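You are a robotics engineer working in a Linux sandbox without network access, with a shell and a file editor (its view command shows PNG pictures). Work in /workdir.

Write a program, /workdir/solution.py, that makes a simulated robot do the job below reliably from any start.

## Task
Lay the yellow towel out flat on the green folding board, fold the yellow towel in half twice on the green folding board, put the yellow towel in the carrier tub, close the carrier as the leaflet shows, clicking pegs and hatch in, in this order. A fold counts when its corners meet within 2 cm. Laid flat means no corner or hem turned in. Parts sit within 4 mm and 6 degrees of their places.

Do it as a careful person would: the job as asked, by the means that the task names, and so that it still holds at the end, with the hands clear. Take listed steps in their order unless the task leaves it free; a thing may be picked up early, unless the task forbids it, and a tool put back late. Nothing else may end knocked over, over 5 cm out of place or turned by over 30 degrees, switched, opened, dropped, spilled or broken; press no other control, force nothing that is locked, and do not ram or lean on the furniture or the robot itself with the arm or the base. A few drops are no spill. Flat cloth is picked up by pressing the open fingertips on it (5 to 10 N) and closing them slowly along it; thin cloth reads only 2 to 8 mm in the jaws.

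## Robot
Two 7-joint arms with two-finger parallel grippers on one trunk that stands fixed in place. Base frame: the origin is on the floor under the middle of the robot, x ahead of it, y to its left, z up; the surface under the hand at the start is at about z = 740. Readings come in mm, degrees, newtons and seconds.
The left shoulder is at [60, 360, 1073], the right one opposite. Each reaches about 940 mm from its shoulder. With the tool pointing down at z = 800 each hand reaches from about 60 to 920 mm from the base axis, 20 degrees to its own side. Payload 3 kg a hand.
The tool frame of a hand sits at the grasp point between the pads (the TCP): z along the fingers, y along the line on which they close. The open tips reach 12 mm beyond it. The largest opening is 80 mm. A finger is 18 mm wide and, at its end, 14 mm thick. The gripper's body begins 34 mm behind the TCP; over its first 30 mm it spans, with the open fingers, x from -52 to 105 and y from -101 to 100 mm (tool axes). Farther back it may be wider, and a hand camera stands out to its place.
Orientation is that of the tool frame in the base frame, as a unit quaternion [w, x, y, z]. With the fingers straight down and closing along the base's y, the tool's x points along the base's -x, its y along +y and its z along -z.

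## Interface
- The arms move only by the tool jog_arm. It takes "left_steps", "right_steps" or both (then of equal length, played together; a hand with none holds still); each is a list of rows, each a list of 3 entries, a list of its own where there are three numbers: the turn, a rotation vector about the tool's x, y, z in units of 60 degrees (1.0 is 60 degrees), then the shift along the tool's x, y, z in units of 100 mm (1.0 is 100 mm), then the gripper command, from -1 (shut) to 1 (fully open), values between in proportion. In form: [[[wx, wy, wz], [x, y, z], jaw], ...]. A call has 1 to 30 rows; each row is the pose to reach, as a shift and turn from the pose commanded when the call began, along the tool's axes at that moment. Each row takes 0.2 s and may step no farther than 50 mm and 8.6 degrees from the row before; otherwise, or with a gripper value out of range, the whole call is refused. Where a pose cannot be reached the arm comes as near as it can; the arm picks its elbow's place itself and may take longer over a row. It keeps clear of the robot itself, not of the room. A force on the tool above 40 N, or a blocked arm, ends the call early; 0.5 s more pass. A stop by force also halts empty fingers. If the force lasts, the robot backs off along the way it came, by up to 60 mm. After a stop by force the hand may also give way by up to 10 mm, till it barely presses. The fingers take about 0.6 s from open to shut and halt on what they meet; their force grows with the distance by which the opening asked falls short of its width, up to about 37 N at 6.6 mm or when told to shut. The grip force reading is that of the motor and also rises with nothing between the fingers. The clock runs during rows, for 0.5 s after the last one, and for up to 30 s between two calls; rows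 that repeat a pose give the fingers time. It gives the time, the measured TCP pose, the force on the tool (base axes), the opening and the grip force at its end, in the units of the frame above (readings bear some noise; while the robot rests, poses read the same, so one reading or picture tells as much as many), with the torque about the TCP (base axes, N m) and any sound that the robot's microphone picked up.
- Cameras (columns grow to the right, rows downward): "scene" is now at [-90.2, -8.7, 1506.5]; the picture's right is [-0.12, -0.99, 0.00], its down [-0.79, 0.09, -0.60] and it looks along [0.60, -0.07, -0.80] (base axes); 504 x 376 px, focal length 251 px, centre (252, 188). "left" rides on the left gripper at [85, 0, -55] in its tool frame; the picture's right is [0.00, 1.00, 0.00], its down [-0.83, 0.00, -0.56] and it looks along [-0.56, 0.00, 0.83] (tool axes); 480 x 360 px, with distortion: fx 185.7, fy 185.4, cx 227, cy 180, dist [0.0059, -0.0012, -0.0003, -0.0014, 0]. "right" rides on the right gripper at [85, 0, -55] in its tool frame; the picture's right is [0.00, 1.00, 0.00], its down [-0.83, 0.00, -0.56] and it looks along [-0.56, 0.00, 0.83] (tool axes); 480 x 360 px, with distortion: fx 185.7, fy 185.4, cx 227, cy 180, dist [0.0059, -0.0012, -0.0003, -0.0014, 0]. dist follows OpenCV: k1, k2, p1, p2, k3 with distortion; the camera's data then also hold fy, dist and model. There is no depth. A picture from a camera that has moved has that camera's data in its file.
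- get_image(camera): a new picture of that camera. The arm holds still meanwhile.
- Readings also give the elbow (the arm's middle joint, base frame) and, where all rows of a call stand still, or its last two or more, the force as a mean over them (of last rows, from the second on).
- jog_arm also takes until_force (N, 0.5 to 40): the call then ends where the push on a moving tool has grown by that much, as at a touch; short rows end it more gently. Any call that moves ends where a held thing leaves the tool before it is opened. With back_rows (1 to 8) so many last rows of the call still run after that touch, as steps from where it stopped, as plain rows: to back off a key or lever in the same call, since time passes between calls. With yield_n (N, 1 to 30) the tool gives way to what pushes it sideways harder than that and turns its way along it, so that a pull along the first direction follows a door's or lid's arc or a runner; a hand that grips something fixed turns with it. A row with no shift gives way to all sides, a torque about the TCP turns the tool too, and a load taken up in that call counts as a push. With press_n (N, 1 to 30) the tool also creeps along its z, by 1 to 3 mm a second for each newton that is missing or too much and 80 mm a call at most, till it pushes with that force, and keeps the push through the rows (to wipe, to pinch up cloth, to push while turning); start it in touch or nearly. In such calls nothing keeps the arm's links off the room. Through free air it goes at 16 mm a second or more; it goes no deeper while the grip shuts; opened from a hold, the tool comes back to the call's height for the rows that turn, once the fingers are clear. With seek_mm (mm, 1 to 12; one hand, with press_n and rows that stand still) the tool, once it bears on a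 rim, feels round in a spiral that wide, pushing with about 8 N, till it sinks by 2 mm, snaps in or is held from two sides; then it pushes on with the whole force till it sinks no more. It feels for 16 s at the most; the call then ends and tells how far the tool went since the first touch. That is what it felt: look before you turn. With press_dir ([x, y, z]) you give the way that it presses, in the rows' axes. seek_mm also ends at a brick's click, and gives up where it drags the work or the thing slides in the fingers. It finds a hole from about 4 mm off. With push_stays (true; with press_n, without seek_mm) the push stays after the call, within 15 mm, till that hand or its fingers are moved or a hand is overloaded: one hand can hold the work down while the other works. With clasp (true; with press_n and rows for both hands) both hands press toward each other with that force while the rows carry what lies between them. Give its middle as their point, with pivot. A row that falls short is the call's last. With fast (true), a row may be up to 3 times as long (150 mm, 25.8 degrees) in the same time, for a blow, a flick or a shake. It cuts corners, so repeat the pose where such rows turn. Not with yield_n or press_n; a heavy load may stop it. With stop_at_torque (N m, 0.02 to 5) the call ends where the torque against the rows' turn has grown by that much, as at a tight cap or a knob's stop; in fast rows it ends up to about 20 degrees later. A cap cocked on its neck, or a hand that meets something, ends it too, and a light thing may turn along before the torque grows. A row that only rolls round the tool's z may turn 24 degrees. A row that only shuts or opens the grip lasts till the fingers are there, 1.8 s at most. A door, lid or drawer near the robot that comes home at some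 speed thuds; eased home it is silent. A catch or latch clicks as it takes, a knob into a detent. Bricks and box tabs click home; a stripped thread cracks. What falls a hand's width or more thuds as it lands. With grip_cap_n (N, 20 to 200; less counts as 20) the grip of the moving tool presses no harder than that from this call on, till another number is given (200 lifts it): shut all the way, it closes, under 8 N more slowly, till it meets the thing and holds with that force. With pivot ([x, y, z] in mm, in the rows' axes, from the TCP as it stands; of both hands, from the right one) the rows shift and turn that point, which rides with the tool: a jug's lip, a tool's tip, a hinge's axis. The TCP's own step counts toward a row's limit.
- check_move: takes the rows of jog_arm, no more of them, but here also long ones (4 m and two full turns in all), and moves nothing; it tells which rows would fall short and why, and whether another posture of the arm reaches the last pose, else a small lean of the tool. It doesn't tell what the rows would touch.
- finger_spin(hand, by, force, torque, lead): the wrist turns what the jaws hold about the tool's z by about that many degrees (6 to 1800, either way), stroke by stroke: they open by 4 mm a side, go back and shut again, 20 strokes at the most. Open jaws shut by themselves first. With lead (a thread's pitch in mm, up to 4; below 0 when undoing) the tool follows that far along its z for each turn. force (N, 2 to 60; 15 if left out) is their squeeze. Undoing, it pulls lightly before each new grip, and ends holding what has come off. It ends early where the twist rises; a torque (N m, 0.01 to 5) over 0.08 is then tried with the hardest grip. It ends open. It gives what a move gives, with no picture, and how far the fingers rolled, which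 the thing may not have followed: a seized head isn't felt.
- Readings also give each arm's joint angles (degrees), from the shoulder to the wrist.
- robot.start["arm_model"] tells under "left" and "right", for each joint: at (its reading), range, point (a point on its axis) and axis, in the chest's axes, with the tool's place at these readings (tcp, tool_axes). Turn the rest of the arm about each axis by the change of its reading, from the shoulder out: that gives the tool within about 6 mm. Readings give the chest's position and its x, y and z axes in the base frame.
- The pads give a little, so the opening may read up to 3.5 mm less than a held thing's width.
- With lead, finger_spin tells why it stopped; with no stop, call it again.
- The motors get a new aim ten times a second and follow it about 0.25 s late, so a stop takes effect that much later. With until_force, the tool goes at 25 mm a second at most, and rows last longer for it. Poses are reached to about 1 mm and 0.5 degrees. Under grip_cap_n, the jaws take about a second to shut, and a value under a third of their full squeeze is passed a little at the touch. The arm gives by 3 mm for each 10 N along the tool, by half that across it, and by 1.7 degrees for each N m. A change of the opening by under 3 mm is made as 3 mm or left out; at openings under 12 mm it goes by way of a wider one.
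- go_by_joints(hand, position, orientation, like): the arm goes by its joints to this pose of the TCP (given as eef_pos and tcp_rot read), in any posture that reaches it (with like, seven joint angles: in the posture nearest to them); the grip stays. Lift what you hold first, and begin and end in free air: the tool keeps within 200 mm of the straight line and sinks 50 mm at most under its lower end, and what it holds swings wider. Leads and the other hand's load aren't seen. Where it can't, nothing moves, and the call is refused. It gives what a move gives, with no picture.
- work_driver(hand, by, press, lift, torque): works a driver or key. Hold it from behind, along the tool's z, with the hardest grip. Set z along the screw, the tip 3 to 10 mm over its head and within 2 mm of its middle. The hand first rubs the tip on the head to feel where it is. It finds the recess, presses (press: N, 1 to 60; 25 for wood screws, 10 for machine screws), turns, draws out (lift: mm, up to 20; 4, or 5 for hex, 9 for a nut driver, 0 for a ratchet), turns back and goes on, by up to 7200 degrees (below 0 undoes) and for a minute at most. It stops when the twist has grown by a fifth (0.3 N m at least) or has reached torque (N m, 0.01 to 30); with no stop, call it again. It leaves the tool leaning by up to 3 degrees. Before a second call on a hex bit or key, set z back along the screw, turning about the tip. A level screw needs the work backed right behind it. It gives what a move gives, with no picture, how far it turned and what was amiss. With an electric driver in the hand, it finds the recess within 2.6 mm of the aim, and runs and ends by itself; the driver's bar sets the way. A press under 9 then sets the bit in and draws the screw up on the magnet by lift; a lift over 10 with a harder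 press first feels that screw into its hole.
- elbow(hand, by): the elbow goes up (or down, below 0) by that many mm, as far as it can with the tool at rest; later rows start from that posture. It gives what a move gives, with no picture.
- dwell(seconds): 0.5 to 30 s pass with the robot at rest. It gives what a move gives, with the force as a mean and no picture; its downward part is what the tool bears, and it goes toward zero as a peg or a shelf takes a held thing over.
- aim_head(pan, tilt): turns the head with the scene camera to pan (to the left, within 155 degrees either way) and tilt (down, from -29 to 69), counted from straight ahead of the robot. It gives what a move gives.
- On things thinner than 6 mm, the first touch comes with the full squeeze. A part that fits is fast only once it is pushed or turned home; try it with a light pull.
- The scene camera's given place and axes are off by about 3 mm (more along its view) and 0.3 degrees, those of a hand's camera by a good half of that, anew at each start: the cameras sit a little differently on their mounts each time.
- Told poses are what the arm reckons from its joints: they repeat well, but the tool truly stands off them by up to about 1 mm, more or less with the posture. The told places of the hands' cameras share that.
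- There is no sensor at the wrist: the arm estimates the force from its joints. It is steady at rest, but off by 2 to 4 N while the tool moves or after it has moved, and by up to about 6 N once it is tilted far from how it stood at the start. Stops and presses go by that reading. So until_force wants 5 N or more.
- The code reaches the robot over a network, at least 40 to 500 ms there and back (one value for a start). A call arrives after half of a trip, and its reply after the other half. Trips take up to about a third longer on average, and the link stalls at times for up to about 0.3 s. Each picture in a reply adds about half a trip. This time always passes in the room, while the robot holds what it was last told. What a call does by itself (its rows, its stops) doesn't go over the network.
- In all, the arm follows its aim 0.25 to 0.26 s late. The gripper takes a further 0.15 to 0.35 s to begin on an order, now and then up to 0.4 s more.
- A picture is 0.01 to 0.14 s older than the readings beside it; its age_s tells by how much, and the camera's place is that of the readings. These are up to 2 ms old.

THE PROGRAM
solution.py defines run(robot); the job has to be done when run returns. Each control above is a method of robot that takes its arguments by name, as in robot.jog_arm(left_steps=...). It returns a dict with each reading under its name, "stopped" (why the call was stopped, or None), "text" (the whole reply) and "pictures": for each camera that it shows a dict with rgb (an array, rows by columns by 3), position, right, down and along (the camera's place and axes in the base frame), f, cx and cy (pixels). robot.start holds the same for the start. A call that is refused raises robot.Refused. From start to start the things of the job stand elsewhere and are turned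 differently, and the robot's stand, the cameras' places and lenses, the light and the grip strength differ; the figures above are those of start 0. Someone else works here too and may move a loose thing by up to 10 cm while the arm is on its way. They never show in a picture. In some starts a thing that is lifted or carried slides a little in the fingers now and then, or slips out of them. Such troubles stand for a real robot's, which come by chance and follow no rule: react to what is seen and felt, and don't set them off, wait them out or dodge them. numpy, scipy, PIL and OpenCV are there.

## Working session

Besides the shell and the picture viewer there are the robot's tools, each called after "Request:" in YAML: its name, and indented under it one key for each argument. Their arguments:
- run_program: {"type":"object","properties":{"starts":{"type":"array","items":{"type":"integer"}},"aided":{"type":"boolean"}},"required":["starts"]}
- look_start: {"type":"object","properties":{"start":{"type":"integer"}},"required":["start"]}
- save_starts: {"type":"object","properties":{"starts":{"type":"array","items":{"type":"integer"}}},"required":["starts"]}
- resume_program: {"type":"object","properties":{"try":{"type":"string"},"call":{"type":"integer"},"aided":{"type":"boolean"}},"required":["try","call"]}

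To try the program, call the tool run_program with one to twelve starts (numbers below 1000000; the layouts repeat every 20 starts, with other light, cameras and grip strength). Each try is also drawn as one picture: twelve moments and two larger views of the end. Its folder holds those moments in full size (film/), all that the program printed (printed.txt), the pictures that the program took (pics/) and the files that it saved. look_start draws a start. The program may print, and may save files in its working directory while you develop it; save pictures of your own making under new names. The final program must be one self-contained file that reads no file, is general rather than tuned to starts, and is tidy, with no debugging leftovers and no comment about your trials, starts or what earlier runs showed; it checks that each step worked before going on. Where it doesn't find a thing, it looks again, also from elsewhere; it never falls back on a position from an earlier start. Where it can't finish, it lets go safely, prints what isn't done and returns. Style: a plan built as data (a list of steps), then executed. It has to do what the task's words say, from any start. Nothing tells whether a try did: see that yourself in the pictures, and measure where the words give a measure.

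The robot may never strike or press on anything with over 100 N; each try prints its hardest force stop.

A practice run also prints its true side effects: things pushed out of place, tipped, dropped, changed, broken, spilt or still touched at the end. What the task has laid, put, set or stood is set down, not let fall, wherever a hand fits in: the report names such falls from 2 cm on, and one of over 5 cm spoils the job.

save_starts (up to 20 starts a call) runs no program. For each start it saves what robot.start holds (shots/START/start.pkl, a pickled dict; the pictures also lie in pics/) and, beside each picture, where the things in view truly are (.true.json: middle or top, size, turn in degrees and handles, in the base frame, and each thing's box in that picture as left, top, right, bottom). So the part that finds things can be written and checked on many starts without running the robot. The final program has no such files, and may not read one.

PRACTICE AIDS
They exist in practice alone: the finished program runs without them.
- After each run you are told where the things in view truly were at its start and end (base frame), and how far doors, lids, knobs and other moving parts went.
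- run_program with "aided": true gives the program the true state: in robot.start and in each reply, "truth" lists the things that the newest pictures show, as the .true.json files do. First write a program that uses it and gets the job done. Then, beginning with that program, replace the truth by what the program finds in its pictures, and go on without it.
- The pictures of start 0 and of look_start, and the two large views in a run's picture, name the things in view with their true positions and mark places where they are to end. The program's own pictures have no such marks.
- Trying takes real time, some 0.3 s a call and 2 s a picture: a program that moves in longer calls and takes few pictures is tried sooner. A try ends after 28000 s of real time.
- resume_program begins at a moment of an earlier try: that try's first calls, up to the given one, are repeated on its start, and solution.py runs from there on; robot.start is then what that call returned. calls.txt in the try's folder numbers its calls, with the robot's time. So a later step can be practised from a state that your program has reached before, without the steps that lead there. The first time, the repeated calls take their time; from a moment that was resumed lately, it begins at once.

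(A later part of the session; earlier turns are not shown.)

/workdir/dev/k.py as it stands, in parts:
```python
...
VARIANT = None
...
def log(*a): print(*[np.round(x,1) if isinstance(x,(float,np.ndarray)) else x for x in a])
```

Request:
run_program:
  starts: [40,41,42,43,44,45,46,47,48,49,50,51]
  aided: true

```text
start 40: the program ran to its end; ended at 372 s after 170 calls; force stops 0; side effects: none; picture: runs/039_start40/film.png
truly, at the start (base frame, mm): yellow towel middle [444.0, 5.0, 764.0], its own corners [[580.0, -128.0, 759.0], [565.0, 176.0, 759.0], [404.0, 37.0, 764.0], [322.0, -129.0, 759.0]], 77% lying open; green folding board top [422.0, -27.0, 756.0], turned 90.0 degrees; carrier tub top [448.0, 328.0, 744.0], turned -90.0 degrees; carrier cover middle [465.0, -421.0, 795.0], turned 179.0 degrees; drinking bottle middle [643.0, 28.0, 757.0], turned 43.0 degrees; cover peg middle [653.0, 325.0, 750.0], turned 34.0 degrees; cover peg middle [649.0, 112.0, 750.0], turned 96.0 degrees; feeding hatch middle [657.0, -285.0, 776.0], turned 102.0 degrees; peg block middle [635.0, 213.0, 751.0], turned -90.0 degrees; carrier tub middle [448.0, 328.0, 771.0], turned -90.0 degrees; bottle block middle [650.0, -253.0, 757.0], turned -78.0 degrees; leaflet middle [813.0, 35.0, 873.0], turned -90.0 degrees; green folding board middle [422.0, -27.0, 748.0], turned -90.0 degrees
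truly, at the end (base frame, mm): yellow towel middle [449.0, 331.0, 760.0], its own corners [[525.0, 374.0, 782.0], [533.0, 373.0, 750.0], [536.0, 385.0, 753.0], [534.0, 382.0, 768.0]], 25% lying open; green folding board top [422.0, -27.0, 756.0], turned 90.0 degrees; carrier tub top [448.0, 328.0, 744.0], turned -90.0 degrees; carrier cover middle [465.0, -421.0, 795.0], turned 179.0 degrees; drinking bottle middle [643.0, 28.0, 757.0], turned 43.0 degrees; cover peg middle [653.0, 325.0, 750.0], turned 34.0 degrees; cover peg middle [649.0, 112.0, 750.0], turned 96.0 degrees; feeding hatch middle [657.0, -285.0, 776.0], turned 102.0 degrees; carrier tub middle [448.0, 328.0, 771.0], turned -90.0 degrees; peg block middle [635.0, 213.0, 751.0], turned -90.0 degrees; green folding board middle [422.0, -27.0, 748.0], turned -90.0 degrees; leaflet middle [813.0, 35.0, 873.0], turned -90.0 degrees
truly, parts that move: door lever turns from 0 (shut) to 40 (open) degrees: -0 at the start, -0 to -0 on the way, -0 at the end

start 41: the program ran to its end; ended at 358 s after 173 calls; force stops 0; side effects: none; picture: runs/039_start41/film.png
truly, at the start (base frame, mm): yellow towel middle [541.0, -67.0, 764.0], its own corners [[672.0, -204.0, 759.0], [666.0, 101.0, 759.0], [501.0, -34.0, 764.0], [415.0, -198.0, 759.0]], 77% lying open; green folding board top [533.0, -50.0, 756.0], turned 90.0 degrees; carrier tub top [548.0, 278.0, 744.0], turned -90.0 degrees; carrier cover middle [488.0, -441.0, 795.0], turned -1.0 degrees; drinking bottle middle [801.0, -411.0, 757.0], turned 103.0 degrees; cover peg middle [838.0, 141.0, 750.0], turned 162.0 degrees; cover peg middle [725.0, -134.0, 750.0], turned 121.0 degrees; feeding hatch middle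 [745.0, -279.0, 776.0], turned 97.0 degrees; carrier tub middle [548.0, 278.0, 771.0], turned -90.0 degrees; peg block middle [735.0, 163.0, 751.0], turned -90.0 degrees; bottle block middle [741.0, -246.0, 757.0], turned -83.0 degrees; green folding board middle [533.0, -50.0, 748.0], turned -90.0 degrees
truly, at the end (base frame, mm): yellow towel middle [544.0, 300.0, 760.0], its own corners [[470.0, 234.0, 765.0], [475.0, 261.0, 747.0], [461.0, 244.0, 755.0], [458.0, 244.0, 762.0]], 26% lying open; green folding board top [533.0, -50.0, 756.0], turned 90.0 degrees; carrier tub top [548.0, 278.0, 744.0], turned -90.0 degrees; carrier cover middle [488.0, -441.0, 795.0], turned -1.0 degrees; drinking bottle middle [801.0, -411.0, 757.0], turned 103.0 degrees; cover peg middle [838.0, 141.0, 750.0], turned 162.0 degrees; feeding hatch middle [745.0, -279.0, 776.0], turned 97.0 degrees; carrier tub middle [548.0, 278.0, 771.0], turned -90.0 degrees; peg block middle [735.0, 163.0, 751.0], turned -90.0 degrees; green folding board middle [533.0, -50.0, 748.0], turned -90.0 degrees
truly, parts that move: door lever turns from 0 (shut) to 40 (open) degrees: -0 at the start, -0 to -0 on the way, -0 at the end

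start 42: the program ran to its end; ended at 400 s after 197 calls; force stops 0; side effects: none; picture: runs/039_start42/film.png
truly, at the start (base frame, mm): yellow towel middle [579.0, 70.0, 764.0], its own corners [[714.0, -64.0, 759.0], [702.0, 240.0, 759.0], [539.0, 103.0, 764.0], [456.0, -63.0, 759.0]], 78% lying open; green folding board top [588.0, 98.0, 756.0], turned 90.0 degrees; carrier tub top [598.0, 428.0, 744.0], turned -90.0 degrees; carrier cover middle [598.0, -237.0, 795.0], turned -90.0 degrees; drinking bottle middle [780.0, 149.0, 757.0], turned 172.0 degrees; cover peg middle [837.0, 356.0, 750.0], turned -93.0 degrees; cover peg middle [813.0, 236.0, 750.0], turned -111.0 degrees; feeding hatch middle [791.0, -150.0, 776.0], turned 93.0 degrees; carrier tub middle [598.0, 428.0, 771.0], turned -90.0 degrees; green folding board middle [588.0, 98.0, 748.0], turned -90.0 degrees; bottle block middle [790.0, -117.0, 757.0], turned -87.0 degrees; peg block middle [785.0, 313.0, 751.0], turned -90.0 degrees
truly, at the end (base frame, mm): yellow towel middle [599.0, 418.0, 762.0], its own corners [[681.0, 457.0, 774.0], [678.0, 451.0, 757.0], [690.0, 462.0, 760.0], [688.0, 462.0, 770.0]], 23% lying open; green folding board top [588.0, 98.0, 756.0], turned 90.0 degrees; carrier tub top [598.0, 428.0, 744.0], turned -90.0 degrees; carrier cover middle [568.0, -282.0, 795.0], turned -90.0 degrees; drinking bottle middle [780.0, 149.0, 757.0], turned 172.0 degrees; cover peg middle [837.0, 356.0, 750.0], turned -93.0 degrees; feeding hatch middle [791.0, -150.0, 776.0], turned 93.0 degrees; carrier tub middle [598.0, 428.0, 771.0], turned -90.0 degrees; peg block middle [785.0, 313.0, 751.0], turned -90.0 degrees; green folding board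 middle [588.0, 98.0, 748.0], turned -90.0 degrees

start 43: the program ran to its end; ended at 374 s after 172 calls; force stops 0; side effects: none; picture: runs/039_start43/film.png
truly, at the start (base frame, mm): yellow towel middle [494.0, -95.0, 764.0], its own corners [[630.0, -228.0, 758.0], [615.0, 76.0, 759.0], [454.0, -63.0, 764.0], [372.0, -229.0, 759.0]], 77% lying open; green folding board top [470.0, -97.0, 756.0], turned 89.0 degrees; carrier tub top [498.0, 228.0, 744.0], turned -90.0 degrees; carrier cover middle [474.0, -508.0, 795.0], turned -167.0 degrees; drinking bottle middle [687.0, -255.0, 790.0], turned -97.0 degrees; cover peg middle [694.0, 270.0, 750.0], turned 6.0 degrees; cover peg middle [772.0, 200.0, 750.0], turned 0.0 degrees; feeding hatch middle [679.0, -325.0, 776.0], turned 83.0 degrees; peg block middle [685.0, 113.0, 751.0], turned -90.0 degrees; carrier tub middle [498.0, 228.0, 771.0], turned -90.0 degrees; bottle block middle [683.0, -293.0, 757.0], turned -97.0 degrees; green folding board middle [470.0, -97.0, 748.0], turned -91.0 degrees; leaflet middle [847.0, -102.0, 873.0], turned -87.0 degrees
truly, at the end (base frame, mm): yellow towel middle [514.0, 250.0, 766.0], its own corners [[583.0, 320.0, 749.0], [583.0, 248.0, 747.0], [588.0, 280.0, 747.0], [579.0, 302.0, 747.0]], 20% lying open; green folding board top [470.0, -97.0, 756.0], turned 89.0 degrees; carrier cover middle [474.0, -508.0, 795.0], turned -167.0 degrees; drinking bottle middle [687.0, -255.0, 790.0], turned -97.0 degrees; cover peg middle [694.0, 270.0, 750.0], turned 6.0 degrees; cover peg middle [772.0, 200.0, 750.0], turned 0.0 degrees; feeding hatch middle [679.0, -325.0, 776.0], turned 83.0 degrees; carrier tub middle [498.0, 228.0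, 771.0], turned -90.0 degrees; peg block middle [685.0, 113.0, 751.0], turned -90.0 degrees; green folding board middle [470.0, -97.0, 748.0], turned -91.0 degrees; leaflet middle [847.0, -102.0, 873.0], turned -87.0 degrees
truly, parts that move: door lever turns from 0 (shut) to 40 (open) degrees: -0 at the start, -0 to -0 on the way, -0 at the end

start 44: the program ran to its end; ended at 357 s after 170 calls; force stops 0; side effects: none; picture: runs/039_start44/film.png
truly, at the start (base frame, mm): yellow towel middle [529.0, -53.0, 764.0], its own corners [[666.0, -185.0, 759.0], [649.0, 119.0, 759.0], [489.0, -21.0, 764.0], [408.0, -188.0, 759.0]], 78% lying open; green folding board top [525.0, -53.0, 756.0], turned 92.0 degrees; carrier tub top [548.0, 278.0, 744.0], turned -90.0 degrees; carrier cover middle [505.0, -449.0, 795.0], turned 102.0 degrees; drinking bottle middle [767.0, -143.0, 757.0], turned 58.0 degrees; cover peg middle [756.0, 49.0, 750.0], turned 151.0 degrees; cover peg middle [740.0, -12.0, 750.0], turned -149.0 degrees; feeding hatch middle [751.0, -320.0, 776.0], turned 94.0 degrees; carrier tub middle [548.0, 278.0, 771.0], turned -90.0 degrees; bottle block middle [748.0, -287.0, 757.0], turned -86.0 degrees; green folding board middle [525.0, -53.0, 748.0], turned -88.0 degrees; peg block middle [735.0, 163.0, 751.0], turned -90.0 degrees; leaflet middle [913.0, -80.0, 873.0], turned -92.0 degrees
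truly, at the end (base frame, mm): yellow towel middle [547.0, 280.0, 760.0], its own corners [[610.0, 329.0, 770.0], [600.0, 353.0, 747.0], [631.0, 332.0, 749.0], [628.0, 329.0, 756.0]], 26% lying open; green folding board top [526.0, -53.0, 756.0], turned 92.0 degrees; carrier tub top [548.0, 278.0, 744.0], turned -90.0 degrees; carrier cover middle [505.0, -449.0, 795.0], turned 102.0 degrees; drinking bottle middle [767.0, -143.0, 757.0], turned 58.0 degrees; cover peg middle [756.0, 49.0, 750.0], turned 151.0 degrees; cover peg middle [740.0, -12.0, 750.0], turned -149.0 degrees; feeding hatch middle [751.0, -320.0, 776.0], turned 94.0 degrees; carrier tub middle [548.0, 278.0, 771.0], turned -90.0 degrees; peg block middle [735.0, 163.0, 751.0], turned -90.0 degrees; green folding board middle [526.0, -53.0, 748.0], turned -88.0 degrees
truly, parts that move: door lever turns from 0 (shut) to 40 (open) degrees: -0 at the start, -0 to -0 on the way, -0 at the end

start 45: the program ran to its end; ended at 362 s after 179 calls; force stops 0; side effects: none; picture: runs/039_start45/film.png
truly, at the start (base frame, mm): yellow towel middle [594.0, 105.0, 764.0], its own corners [[730.0, -28.0, 759.0], [715.0, 277.0, 759.0], [554.0, 137.0, 764.0], [472.0, -29.0, 759.0]], 77% lying open; green folding board top [588.0, 98.0, 756.0], turned 90.0 degrees; carrier tub top [598.0, 428.0, 744.0], turned -90.0 degrees; carrier cover middle [615.0, -294.0, 795.0], turned 4.0 degrees; drinking bottle middle [777.0, 82.0, 757.0], turned -165.0 degrees; cover peg middle [819.0, 425.0, 750.0], turned -57.0 degrees; cover peg middle [803.0, -1.0, 750.0], turned -20.0 degrees; feeding hatch middle [790.0, -156.0, 776.0], turned 92.0 degrees; carrier tub middle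 [598.0, 428.0, 771.0], turned -90.0 degrees; bottle block middle [789.0, -123.0, 757.0], turned -88.0 degrees; peg block middle [785.0, 313.0, 751.0], turned -90.0 degrees; green folding board middle [588.0, 98.0, 748.0], turned -90.0 degrees
truly, at the end (base frame, mm): yellow towel middle [594.0, 425.0, 762.0], its own corners [[515.0, 359.0, 756.0], [522.0, 400.0, 747.0], [518.0, 381.0, 748.0], [514.0, 373.0, 747.0]], 24% lying open; green folding board top [588.0, 98.0, 756.0], turned 90.0 degrees; carrier tub top [598.0, 428.0, 744.0], turned -90.0 degrees; carrier cover middle [615.0, -294.0, 795.0], turned 4.0 degrees; drinking bottle middle [777.0, 82.0, 757.0], turned -165.0 degrees; cover peg middle [819.0, 425.0, 750.0], turned -57.0 degrees; feeding hatch middle [790.0, -156.0, 776.0], turned 92.0 degrees; carrier tub middle [598.0, 428.0, 771.0], turned -90.0 degrees; peg block middle [785.0, 313.0, 751.0], turned -90.0 degrees; green folding board middle [588.0, 98.0, 748.0], turned -90.0 degrees

start 46: the program ran to its end; ended at 333 s after 158 calls; force stops 0; side effects: none; picture: runs/039_start46/film.png
truly, at the start (base frame, mm): yellow towel middle [537.0, -95.0, 764.0], its own corners [[665.0, -235.0, 759.0], [666.0, 70.0, 759.0], [498.0, -61.0, 764.0], [408.0, -223.0, 759.0]], 76% lying open; green folding board top [538.0, -102.0, 756.0], turned 90.0 degrees; carrier tub top [548.0, 228.0, 744.0], turned -90.0 degrees; carrier cover middle [553.0, -537.0, 795.0], turned -176.0 degrees; drinking bottle middle [743.0, 16.0, 757.0], turned 135.0 degrees; cover peg middle [774.0, 193.0, 750.0], turned 43.0 degrees; cover peg middle [741.0, -111.0, 750.0], turned -50.0 degrees; feeding hatch middle [751.0,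 -356.0, 776.0], turned 93.0 degrees; green folding board middle [538.0, -102.0, 748.0], turned -90.0 degrees; carrier tub middle [548.0, 228.0, 771.0], turned -90.0 degrees; peg block middle [735.0, 113.0, 751.0], turned -90.0 degrees; bottle block middle [750.0, -323.0, 757.0], turned -87.0 degrees
truly, at the end (base frame, mm): yellow towel middle [549.0, 232.0, 764.0], its own corners [[627.0, 279.0, 779.0], [593.0, 296.0, 747.0], [601.0, 296.0, 750.0], [626.0, 292.0, 754.0]], 24% lying open; green folding board top [538.0, -102.0, 756.0], turned 90.0 degrees; carrier tub top [548.0, 228.0, 744.0], turned -90.0 degrees; carrier cover middle [553.0, -537.0, 795.0], turned -176.0 degrees; drinking bottle middle [743.0, 16.0, 757.0], turned 135.0 degrees; cover peg middle [774.0, 193.0, 750.0], turned 43.0 degrees; cover peg middle [741.0, -111.0, 750.0], turned -50.0 degrees; feeding hatch middle [751.0, -356.0, 776.0], turned 93.0 degrees; carrier tub middle [548.0, 228.0, 771.0], turned -90.0 degrees; peg block middle [735.0, 113.0, 751.0], turned -90.0 degrees; green folding board middle [538.0, -102.0, 748.0], turned -90.0 degrees; leaflet middle [921.0, -74.0, 873.0], turned -87.0 degrees

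start 47: the program ran to its end; ended at 386 s after 188 calls; force stops 0; side effects: none; picture: runs/039_start47/film.png
truly, at the start (base frame, mm): yellow towel middle [544.0, 105.0, 764.0], its own corners [[680.0, -28.0, 759.0], [665.0, 276.0, 759.0], [504.0, 137.0, 764.0], [422.0, -29.0, 759.0]], 77% lying open; green folding board top [526.0, 98.0, 756.0], turned 89.0 degrees; carrier tub top [548.0, 428.0, 744.0], turned -90.0 degrees; carrier cover middle [616.0, -346.0, 795.0], turned -83.0 degrees; drinking bottle middle [783.0, 76.0, 757.0], turned -34.0 degrees; cover peg middle [781.0, 198.0, 750.0], turned -135.0 degrees; cover peg middle [772.0, 418.0, 750.0], turned 138.0 degrees; feeding hatch middle [764.0, -99.0, 776.0], turned 103.0 degrees; carrier tub middle [548.0, 428.0, 771.0], turned -90.0 degrees; green folding board middle [526.0, 98.0, 748.0], turned -91.0 degrees; peg block middle [735.0, 313.0, 751.0], turned -90.0 degrees
truly, at the end (base frame, mm): yellow towel middle [543.0, 432.0, 766.0], its own corners [[463.0, 373.0, 749.0], [466.0, 429.0, 747.0], [467.0, 398.0, 747.0], [455.0, 395.0, 752.0]], 22% lying open; green folding board top [526.0, 98.0, 756.0], turned 89.0 degrees; carrier tub top [548.0, 428.0, 744.0], turned -90.0 degrees; carrier cover middle [616.0, -346.0, 795.0], turned -83.0 degrees; drinking bottle middle [783.0, 76.0, 757.0], turned -34.0 degrees; cover peg middle [772.0, 418.0, 750.0], turned 138.0 degrees; feeding hatch middle [764.0, -99.0, 776.0], turned 103.0 degrees; carrier tub middle [548.0, 428.0, 771.0], turned -90.0 degrees; peg block middle [735.0, 313.0, 751.0], turned -90.0 degrees; green folding board middle [526.0, 98.0, 748.0], turned -91.0 degrees; leaflet middle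 [920.0, 111.0, 873.0], turned -91.0 degrees

start 48: the program ran to its end; ended at 372 s after 188 calls; force stops 0; side effects: none; picture: runs/039_start48/film.png
truly, at the start (base frame, mm): yellow towel middle [435.0, 110.0, 764.0], its own corners [[575.0, -18.0, 759.0], [550.0, 286.0, 759.0], [394.0, 141.0, 764.0], [317.0, -28.0, 759.0]], 77% lying open; green folding board top [438.0, 98.0, 756.0], turned 90.0 degrees; carrier tub top [448.0, 428.0, 744.0], turned -90.0 degrees; carrier cover middle [437.0, -243.0, 795.0], turned -91.0 degrees; drinking bottle middle [635.0, -87.0, 790.0], turned -90.0 degrees; cover peg middle [702.0, 370.0, 750.0], turned -170.0 degrees; cover peg middle [649.0, 187.0, 750.0], turned -170.0 degrees; feeding hatch middle [635.0, -158.0, 776.0], turned 90.0 degrees; carrier tub middle [448.0, 428.0, 771.0], turned -90.0 degrees; bottle block middle [635.0, -125.0, 757.0], turned -90.0 degrees; peg block middle [635.0, 313.0, 751.0], turned -90.0 degrees; leaflet middle [802.0, 29.0, 873.0], turned -95.0 degrees; green folding board middle [438.0, 98.0, 748.0], turned -90.0 degrees
truly, at the end (base frame, mm): yellow towel middle [446.0, 421.0, 761.0], its own corners [[525.0, 466.0, 762.0], [470.0, 501.0, 750.0], [527.0, 469.0, 747.0], [541.0, 455.0, 750.0]], 25% lying open; green folding board top [438.0, 98.0, 756.0], turned 90.0 degrees; carrier tub top [448.0, 428.0, 744.0], turned -90.0 degrees; carrier cover middle [435.0, -290.0, 795.0], turned -91.0 degrees; drinking bottle middle [635.0, -87.0, 790.0], turned -90.0 degrees; cover peg middle [702.0, 370.0, 750.0], turned -170.0 degrees; cover peg middle [649.0, 187.0, 750.0], turned -170.0 degrees; feeding hatch middle [635.0, -158.0, 776.0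], turned 90.0 degrees; carrier tub middle [448.0, 428.0, 771.0], turned -90.0 degrees; peg block middle [635.0, 313.0, 751.0], turned -90.0 degrees; green folding board middle [438.0, 98.0, 748.0], turned -90.0 degrees

start 49: the program ran to its end; ended at 380 s after 171 calls; force stops 0; side effects: none; picture: runs/039_start49/film.png
truly, at the start (base frame, mm): yellow towel middle [433.0, -56.0, 764.0], its own corners [[570.0, -188.0, 759.0], [553.0, 117.0, 759.0], [393.0, -24.0, 764.0], [312.0, -191.0, 759.0]], 77% lying open; green folding board top [434.0, -47.0, 756.0], turned 89.0 degrees; carrier tub top [448.0, 278.0, 744.0], turned -90.0 degrees; carrier cover middle [445.0, -463.0, 795.0], turned -88.0 degrees; drinking bottle middle [634.0, -127.0, 757.0], turned 137.0 degrees; cover peg middle [639.0, -17.0, 750.0], turned 143.0 degrees; cover peg middle [668.0, 57.0, 750.0], turned -6.0 degrees; feeding hatch middle [638.0, -294.0, 776.0], turned 92.0 degrees; bottle block middle [637.0, -261.0, 757.0], turned -88.0 degrees; peg block middle [635.0, 163.0, 751.0], turned -90.0 degrees; carrier tub middle [448.0, 278.0, 771.0], turned -90.0 degrees; leaflet middle [819.0, -79.0, 873.0], turned -90.0 degrees; green folding board middle [434.0, -47.0, 748.0], turned -91.0 degrees
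truly, at the end (base frame, mm): yellow towel middle [449.0, 285.0, 762.0], its own corners [[517.0, 348.0, 753.0], [525.0, 294.0, 747.0], [527.0, 313.0, 747.0], [522.0, 323.0, 746.0]], 23% lying open; green folding board top [434.0, -47.0, 756.0], turned 89.0 degrees; carrier tub top [448.0, 278.0, 744.0], turned -90.0 degrees; carrier cover middle [445.0, -463.0, 795.0], turned -88.0 degrees; drinking bottle middle [634.0, -127.0, 757.0], turned 137.0 degrees; cover peg middle [639.0, -17.0, 750.0], turned 143.0 degrees; feeding hatch middle [638.0, -294.0, 776.0], turned 92.0 degrees; carrier tub middle [448.0, 278.0, 771.0], turned -90.0 degrees; peg block middle [635.0, 163.0, 751.0], turned -90.0 degrees; green folding board middle [434.0, -47.0, 748.0], turned -91.0 degrees
truly, parts that move: door lever turns from 0 (shut) to 40 (open) degrees: -0 at the start, -0 to -0 on the way, -0 at the end

start 50: the program ran to its end; ended at 361 s after 170 calls; force stops 0; side effects: none; picture: runs/039_start50/film.png
truly, at the start (base frame, mm): yellow towel middle [485.0, -55.0, 764.0], its own corners [[613.0, -196.0, 759.0], [615.0, 109.0, 759.0], [446.0, -21.0, 764.0], [355.0, -182.0, 759.0]], 76% lying open; green folding board top [481.0, -53.0, 756.0], turned 91.0 degrees; carrier tub top [498.0, 278.0, 744.0], turned -90.0 degrees; carrier cover middle [503.0, -449.0, 795.0], turned -174.0 degrees; drinking bottle middle [690.0, -158.0, 757.0], turned 116.0 degrees; cover peg middle [694.0, -33.0, 750.0], turned -150.0 degrees; cover peg middle [767.0, 146.0, 750.0], turned 22.0 degrees; feeding hatch middle [700.0, -315.0, 776.0], turned 87.0 degrees; carrier tub middle [498.0, 278.0, 771.0], turned -90.0 degrees; green folding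 board middle [481.0, -53.0, 748.0], turned -89.0 degrees; bottle block middle [702.0, -282.0, 757.0], turned -93.0 degrees; peg block middle [685.0, 163.0, 751.0], turned -90.0 degrees; leaflet middle [866.0, -140.0, 873.0], turned -94.0 degrees
truly, at the end (base frame, mm): yellow towel middle [491.0, 277.0, 760.0], its own corners [[566.0, 329.0, 768.0], [550.0, 363.0, 747.0], [579.0, 337.0, 754.0], [578.0, 333.0, 761.0]], 25% lying open; green folding board top [481.0, -53.0, 756.0], turned 91.0 degrees; carrier tub top [498.0, 278.0, 744.0], turned -90.0 degrees; carrier cover middle [503.0, -449.0, 795.0], turned -174.0 degrees; drinking bottle middle [690.0, -158.0, 757.0], turned 116.0 degrees; cover peg middle [694.0, -33.0, 750.0], turned -150.0 degrees; cover peg middle [767.0, 146.0, 750.0], turned 22.0 degrees; feeding hatch middle [700.0, -315.0, 776.0], turned 87.0 degrees; carrier tub middle [498.0, 278.0, 771.0], turned -90.0 degrees; peg block middle [685.0, 163.0, 751.0], turned -90.0 degrees; green folding board middle [481.0, -53.0, 748.0], turned -89.0 degrees
truly, parts that move: door lever turns from 0 (shut) to 40 (open) degrees: -0 at the start, -0 to -0 on the way, -0 at the end

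start 51: the program ran to its end; ended at 541 s after 214 calls; force stops 0; side effects: none; picture: runs/039_start51/film.png
truly, at the start (base frame, mm): yellow towel middle [488.0, -14.0, 764.0], its own corners [[620.0, -151.0, 759.0], [613.0, 154.0, 759.0], [448.0, 19.0, 764.0], [362.0, -145.0, 759.0]], 78% lying open; green folding board top [488.0, -2.0, 756.0], turned 90.0 degrees; carrier tub top [498.0, 328.0, 744.0], turned -90.0 degrees; carrier cover middle [498.0, -337.0, 795.0], turned -90.0 degrees; drinking bottle middle [781.0, -301.0, 757.0], turned 166.0 degrees; cover peg middle [702.0, 113.0, 750.0], turned 134.0 degrees; cover peg middle [690.0, 29.0, 750.0], turned -80.0 degrees; feeding hatch middle [685.0, -250.0, 776.0], turned 90.0 degrees; carrier tub middle [498.0, 328.0, 771.0], turned -90.0 degrees; peg block middle [685.0, 213.0, 751.0], turned -90.0 degrees; green folding board middle [488.0, -2.0, 748.0], turned -90.0 degrees; leaflet middle [847.0, 24.0, 873.0], turned -90.0 degrees; bottle block middle [685.0, -217.0, 757.0], turned -90.0 degrees
truly, at the end (base frame, mm): yellow towel middle [500.0, 320.0, 763.0], its own corners [[577.0, 382.0, 751.0], [575.0, 317.0, 747.0], [579.0, 359.0, 747.0], [581.0, 366.0, 752.0]], 24% lying open; green folding board top [488.0, -2.0, 756.0], turned 90.0 degrees; carrier tub top [498.0, 328.0, 744.0], turned -90.0 degrees; carrier cover middle [452.0, -419.0, 795.0], turned -91.0 degrees; drinking bottle middle [781.0, -301.0, 757.0], turned 166.0 degrees; cover peg middle [702.0, 113.0, 750.0], turned 134.0 degrees; cover peg middle [690.0, 29.0, 750.0], turned -80.0 degrees; feeding hatch middle [685.0, -250.0, 776.0], turned 90.0 degrees; carrier tub middle [498.0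, 328.0, 771.0], turned -90.0 degrees; peg block middle [685.0, 213.0, 751.0], turned -90.0 degrees; green folding board middle [488.0, -2.0, 748.0], turned -90.0 degrees; leaflet middle [847.0, 24.0, 873.0], turned -90.0 degrees
```

```bash
cd /workdir/dev; cat > st2.sh <<'E'
#!/bin/bash
for d in /workdir/runs/$1_start*; do echo "== $(basename $d) $(grep VARIANT $d/log.txt) $(grep TRUE2 $d/log.txt | sed 's/.*T-B//' | head -4| tr '\n' ' ')"; grep -E "TROUBLE|TRUE4|STOW|TOP|^== put" $d/log.txt | awk '/^== put/{p=1;print "  --";next} p==1&&/TRUE4/{p=2;next} {print}' | sed 's/TRUE4 //; s/TOP.*miss/   miss/' | cut -c1-${2:-110}; done
E
chmod +x st2.sh; ./st2.sh 039
```

```text
== 039_start40 VARIANT (0, 0.5, 62, 0)  [[-5,7],[-3,7]]  [[0,11],[-1,12]]  [[-9,11],[4,74]] 
   BL [415,171,759] TL [-7,0,7] TR [-3,1,13] BR [-3,-8,19] GAP 9.0
   miss [1.6,3.7,0.]
  --
STOW 96.1 [445.1,289.5,870.1] [445.,340.6,777.] right 11.5
   BL [415,163,759] TL [-7,-2,5] TR [-3,0,10] BR [-1,-10,36] GAP 10.2
   BL [452,151,937] TL [0,1,10] TR [4,5,15] BR [62,7,53] GAP 62.4
   BL [510,339,903] TL [0,-1,19] TR [8,-8,20] BR [10,-71,59] GAP 71.7
   BL [533,373,750] TL [3,12,3] TR [1,9,18] BR [-8,1,32] GAP 15.6
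== 039_start41 VARIANT (2, 0.5, 62, 0)  [[-6,7],[-4,10]]  [[0,8],[-1,11]] 
   BL [467,146,759] TL [-8,-1,5] TR [-5,0,12] BR [-5,-10,18] GAP 11.2
   miss [3.4,-3.1,0.]
  --
STOW 101.7 [541.6,238.7,875.7] [541.8,295.3,777.] left 12.2
   BL [466,145,759] TL [-8,0,5] TR [-4,-1,12] BR [-3,-14,19] GAP 14.9
   BL [492,129,846] TL [-24,3,4] TR [-35,3,16] BR [-42,-17,21] GAP 45.3
   BL [477,247,814] TL [-6,-28,7] TR [-7,-41,21] BR [15,-44,24] GAP 46.5
   BL [476,260,747] TL [-14,-17,12] TR [-17,-16,19] BR [-5,-24,23] GAP 24.5
   BL [475,261,747] TL [-14,-17,8] TR [-17,-17,15] BR [-5,-27,18] GAP 27.5
== 039_start42 VARIANT (0, 0.5, 78, 0)  [[-12,4],[-10,11]]  [[-3,12],[-9,12]]  [[-2,15],[-10,15]] 
   BL [524,292,759] TL [-8,4,6] TR [-5,1,18] BR [0,-4,20] GAP 11.3
   miss [-3.5,0.1,0.]
  --
STOW 82.9 [597.1,390.,856.9] [597.,427.9,777.] left 12.5
   BL [530,275,759] TL [-9,1,2] TR [-9,2,11] BR [2,3,28] GAP 11.2
   BL [581,277,931] TL [-9,0,4] TR [-6,3,15] BR [21,10,40] GAP 31.6
   BL [667,426,895] TL [-3,9,5] TR [1,8,15] BR [12,-22,42] GAP 34.4
   BL [670,454,755] TL [-3,13,1] TR [-1,14,11] BR [-4,5,35] GAP 14.0
   BL [678,451,757] TL [12,11,3] TR [10,11,13] BR [3,6,17] GAP 16.3
== 039_start43 VARIANT (2, 0.5, 78, 0)  [[-10,5],[-2,7]]  [[-2,11],[0,12]] 
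   BL [445,98,759] TL [-6,4,6] TR [-8,2,12] BR [-11,-6,18] GAP 12.5
   miss [4.7,-2.6,0.]
  --
STOW 82.0 [501.7,265.9,856.] [501.8,228.9,777.] right 15.4
   BL [444,99,759] TL [-5,4,6] TR [-7,0,12] BR [-10,-11,18] GAP 15.8
   BL [464,91,856] TL [-19,5,0] TR [-27,5,9] BR [-45,2,22] GAP 45.0
   BL [565,270,826] TL [3,20,-1] TR [4,30,10] BR [3,46,24] GAP 46.1
   BL [583,246,749] TL [5,34,-2] TR [-5,56,-2] BR [-8,74,13] GAP 74.4
   BL [583,248,747] TL [5,32,0] TR [-4,54,0] BR [0,72,2] GAP 72.0
== 039_start44 VARIANT (0, 0.5, 62, 0)  [[-4,6],[1,9]]  [[0,7],[4,10]]  [[17,18],[-66,7]]  [[31,-17],[3,84]] 
   BL [454,137,759] TL [-7,-1,6] TR [-2,-1,12] BR [-9,-14,17] GAP 16.6
   miss [7.5,-3.8,0.]
   BL [455,137,759] TL [-7,-1,6] TR [2,-3,12] BR [-3,-16,18] GAP 16.3
   miss [0.4,0.8,0.]
  --
STOW 98.1 [545.1,236.3,872.1] [545.,289.4,777.] left 11.5
   BL [455,123,759] TL [-7,0,6] TR [2,2,12] BR [-4,-18,29] GAP 20.9
   BL [600,353,747] TL [31,-21,2] TR [28,-24,9] BR [10,-24,23] GAP 37.4
== 039_start45 VARIANT (2, 0.5, 62, 0)  [[-14,7],[2,6]]  [[-5,10],[4,9]] 
   BL [525,294,759] TL [-12,0,6] TR [-10,5,12] BR [-14,-6,18] GAP 15.2
   miss [6.5,0.,0.]
   BL [525,294,759] TL [-10,0,6] TR [-8,6,12] BR [-10,-7,19] GAP 13.2
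   miss [0.6,5.,0.]
  --
STOW 101.2 [594.,387.9,875.2] [593.8,444.2,777.] left 12.7
   BL [524,294,759] TL [-10,0,7] TR [-7,5,12] BR [-7,-10,18] GAP 15.0
   BL [550,282,852] TL [-17,0,3] TR [-29,4,8] BR [-41,-14,16] GAP 43.3
   BL [522,391,820] TL [1,-24,5] TR [-3,-38,16] BR [25,-52,23] GAP 57.7
   BL [522,402,747] TL [-4,-16,6] TR [-8,-25,3] BR [18,-42,49] GAP 45.7
   BL [522,400,747] TL [-4,-19,1] TR [-8,-27,0] BR [-7,-41,9] GAP 41.6
== 039_start46 VARIANT (0, 0.5, 78, 0)  [[-13,4],[-3,9]]  [[-5,8],[1,12]] 
   BL [481,95,759] TL [-11,0,6] TR [-8,6,12] BR [-13,-7,18] GAP 14.8
   miss [5.,1.5,0.]
  --
STOW 81.4 [549.,189.5,855.4] [548.8,225.9,777.] left 11.8
   BL [483,81,759] TL [-8,-7,2] TR [-7,1,7] BR [-4,-10,20] GAP 11.4
   BL [523,72,918] TL [-5,-8,8] TR [-2,4,12] BR [17,10,44] GAP 28.4
   BL [592,246,870] TL [9,-7,26] TR [22,-8,31] BR [38,-46,68] GAP 59.7
   BL [589,292,753] TL [7,-11,16] TR [25,-14,23] BR [41,-62,59] GAP 74.3
   BL [593,296,747] TL [8,0,3] TR [33,-4,7] BR [34,-17,32] GAP 38.0
== 039_start47 VARIANT (2, 0.5, 78, 0)  [[-10,7],[0,11]]  [[-4,8],[2,11]] 
   BL [461,290,759] TL [-10,-1,7] TR [-10,6,13] BR [-16,-8,18] GAP 17.9
   miss [9.6,0.8,0.]
   BL [461,290,759] TL [-7,0,7] TR [-6,7,13] BR [-9,-6,18] GAP 13.3
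   miss [2.7,-0.5,0.]
  --
STOW 83.5 [540.4,389.3,857.5] [540.5,427.8,777.] left 14.9
   BL [460,290,759] TL [-7,0,7] TR [-6,7,13] BR [-8,-7,18] GAP 14.1
   BL [476,281,853] TL [-13,-2,-2] TR [-29,9,12] BR [-35,0,21] GAP 35.0
   BL [474,388,826] TL [2,-14,-2] TR [-4,-34,10] BR [9,-38,15] GAP 39.1
   BL [466,429,747] TL [1,-31,0] TR [-10,-34,5] BR [-1,-52,1] GAP 52.0
   BL [466,429,747] TL [1,-31,0] TR [-11,-34,5] BR [-3,-56,2] GAP 56.1
== 039_start48 VARIANT (0, 0.5, 62, 0)  [[-5,9],[-2,10]]  [[-2,10],[1,11]]  [[45,-22],[20,68]]  [[57,-32],[16,-11]] 
   BL [430,288,759] TL [-11,-1,6] TR [-6,6,12] BR [-7,-7,18] GAP 13.0
   miss [4.,-0.4,0.]
  --
STOW 99.6 [446.8,386.4,873.6] [446.8,441.,777.] left 10.8
   BL [430,283,759] TL [-12,-6,4] TR [-7,2,10] BR [-6,-11,31] GAP 13.4
   BL [468,277,942] TL [-4,-6,11] TR [1,2,12] BR [58,0,43] GAP 62.3
   BL [527,414,901] TL [-11,13,26] TR [0,7,25] BR [-13,-64,52] GAP 77.0
== 039_start49 VARIANT (2, 0.5, 62, 0)  [[-7,8],[-2,8]]  [[-1,11],[0,11]] 
   BL [432,145,759] TL [-6,0,5] TR [-3,4,12] BR [-6,-8,18] GAP 12.4
   miss [5.3,2.8,0.]
  --
STOW 94.7 [453.9,314.6,868.7] [453.8,264.9,777.] right 12.8
   BL [431,145,759] TL [-5,0,6] TR [-2,3,12] BR [-4,-11,18] GAP 14.1
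   BL [461,137,851] TL [-12,3,3] TR [-28,-1,10] BR [-35,-12,15] GAP 37.0
   BL [524,310,822] TL [1,13,2] TR [-7,27,5] BR [-22,33,8] GAP 39.7
   BL [524,295,747] TL [2,19,0] TR [-5,29,1] BR [-16,48,11] GAP 50.6
   BL [525,294,747] TL [2,19,0] TR [-3,29,-1] BR [-8,54,6] GAP 54.6
== 039_start50 VARIANT (0, 0.5, 78, 0)  [[-10,4],[-3,8]]  [[-2,8],[-1,11]] 
   BL [452,146,759] TL [-8,-1,7] TR [0,2,13] BR [-5,-9,19] GAP 12.1
   miss [3.2,0.8,0.]
  --
STOW 80.1 [493.6,241.5,854.1] [493.5,276.6,777.] right 13.0
   BL [455,128,759] TL [-7,-3,3] TR [-2,3,10] BR [-2,-11,20] GAP 14.0
   BL [491,114,918] TL [-3,2,15] TR [4,10,18] BR [29,17,42] GAP 35.3
   BL [553,285,880] TL [3,4,23] TR [11,-3,24] BR [19,-39,53] GAP 45.9
   BL [549,329,771] TL [10,-6,9] TR [18,-14,14] BR [21,-52,35] GAP 56.1
   BL [550,363,747] TL [29,-26,7] TR [28,-30,14] BR [16,-34,21] GAP 41.0
== 039_start51 VARIANT (2, 0.5, 78, 0)  [[-5,7],[-2,9]]  [[1,8],[1,11]] 
   BL [451,197,759] TL [-4,3,7] TR [-5,3,13] BR [-9,-6,18] GAP 10.8
   miss [4.7,-5.4,0.]
   BL [451,197,759] TL [-4,3,7] TR [-5,2,13] BR [-7,-12,19] GAP 15.3
   miss [2.3,0.3,0.]
  --
STOW 84.7 [501.8,365.6,858.7] [501.9,326.,777.] left 15.1
   BL [450,197,759] TL [-4,3,7] TR [-5,1,13] BR [-6,-12,18] GAP 15.1
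   BL [471,184,856] TL [-19,6,2] TR [-28,7,13] BR [-40,-4,17] GAP 40.2
   BL [567,366,825] TL [5,24,3] TR [6,31,13] BR [-8,39,13] GAP 39.8
   BL [574,317,747] TL [5,42,1] TR [6,48,6] BR [4,61,6] GAP 61.1
   BL [575,317,747] TL [4,42,0] TR [6,49,5] BR [2,65,4] GAP 65.0
```

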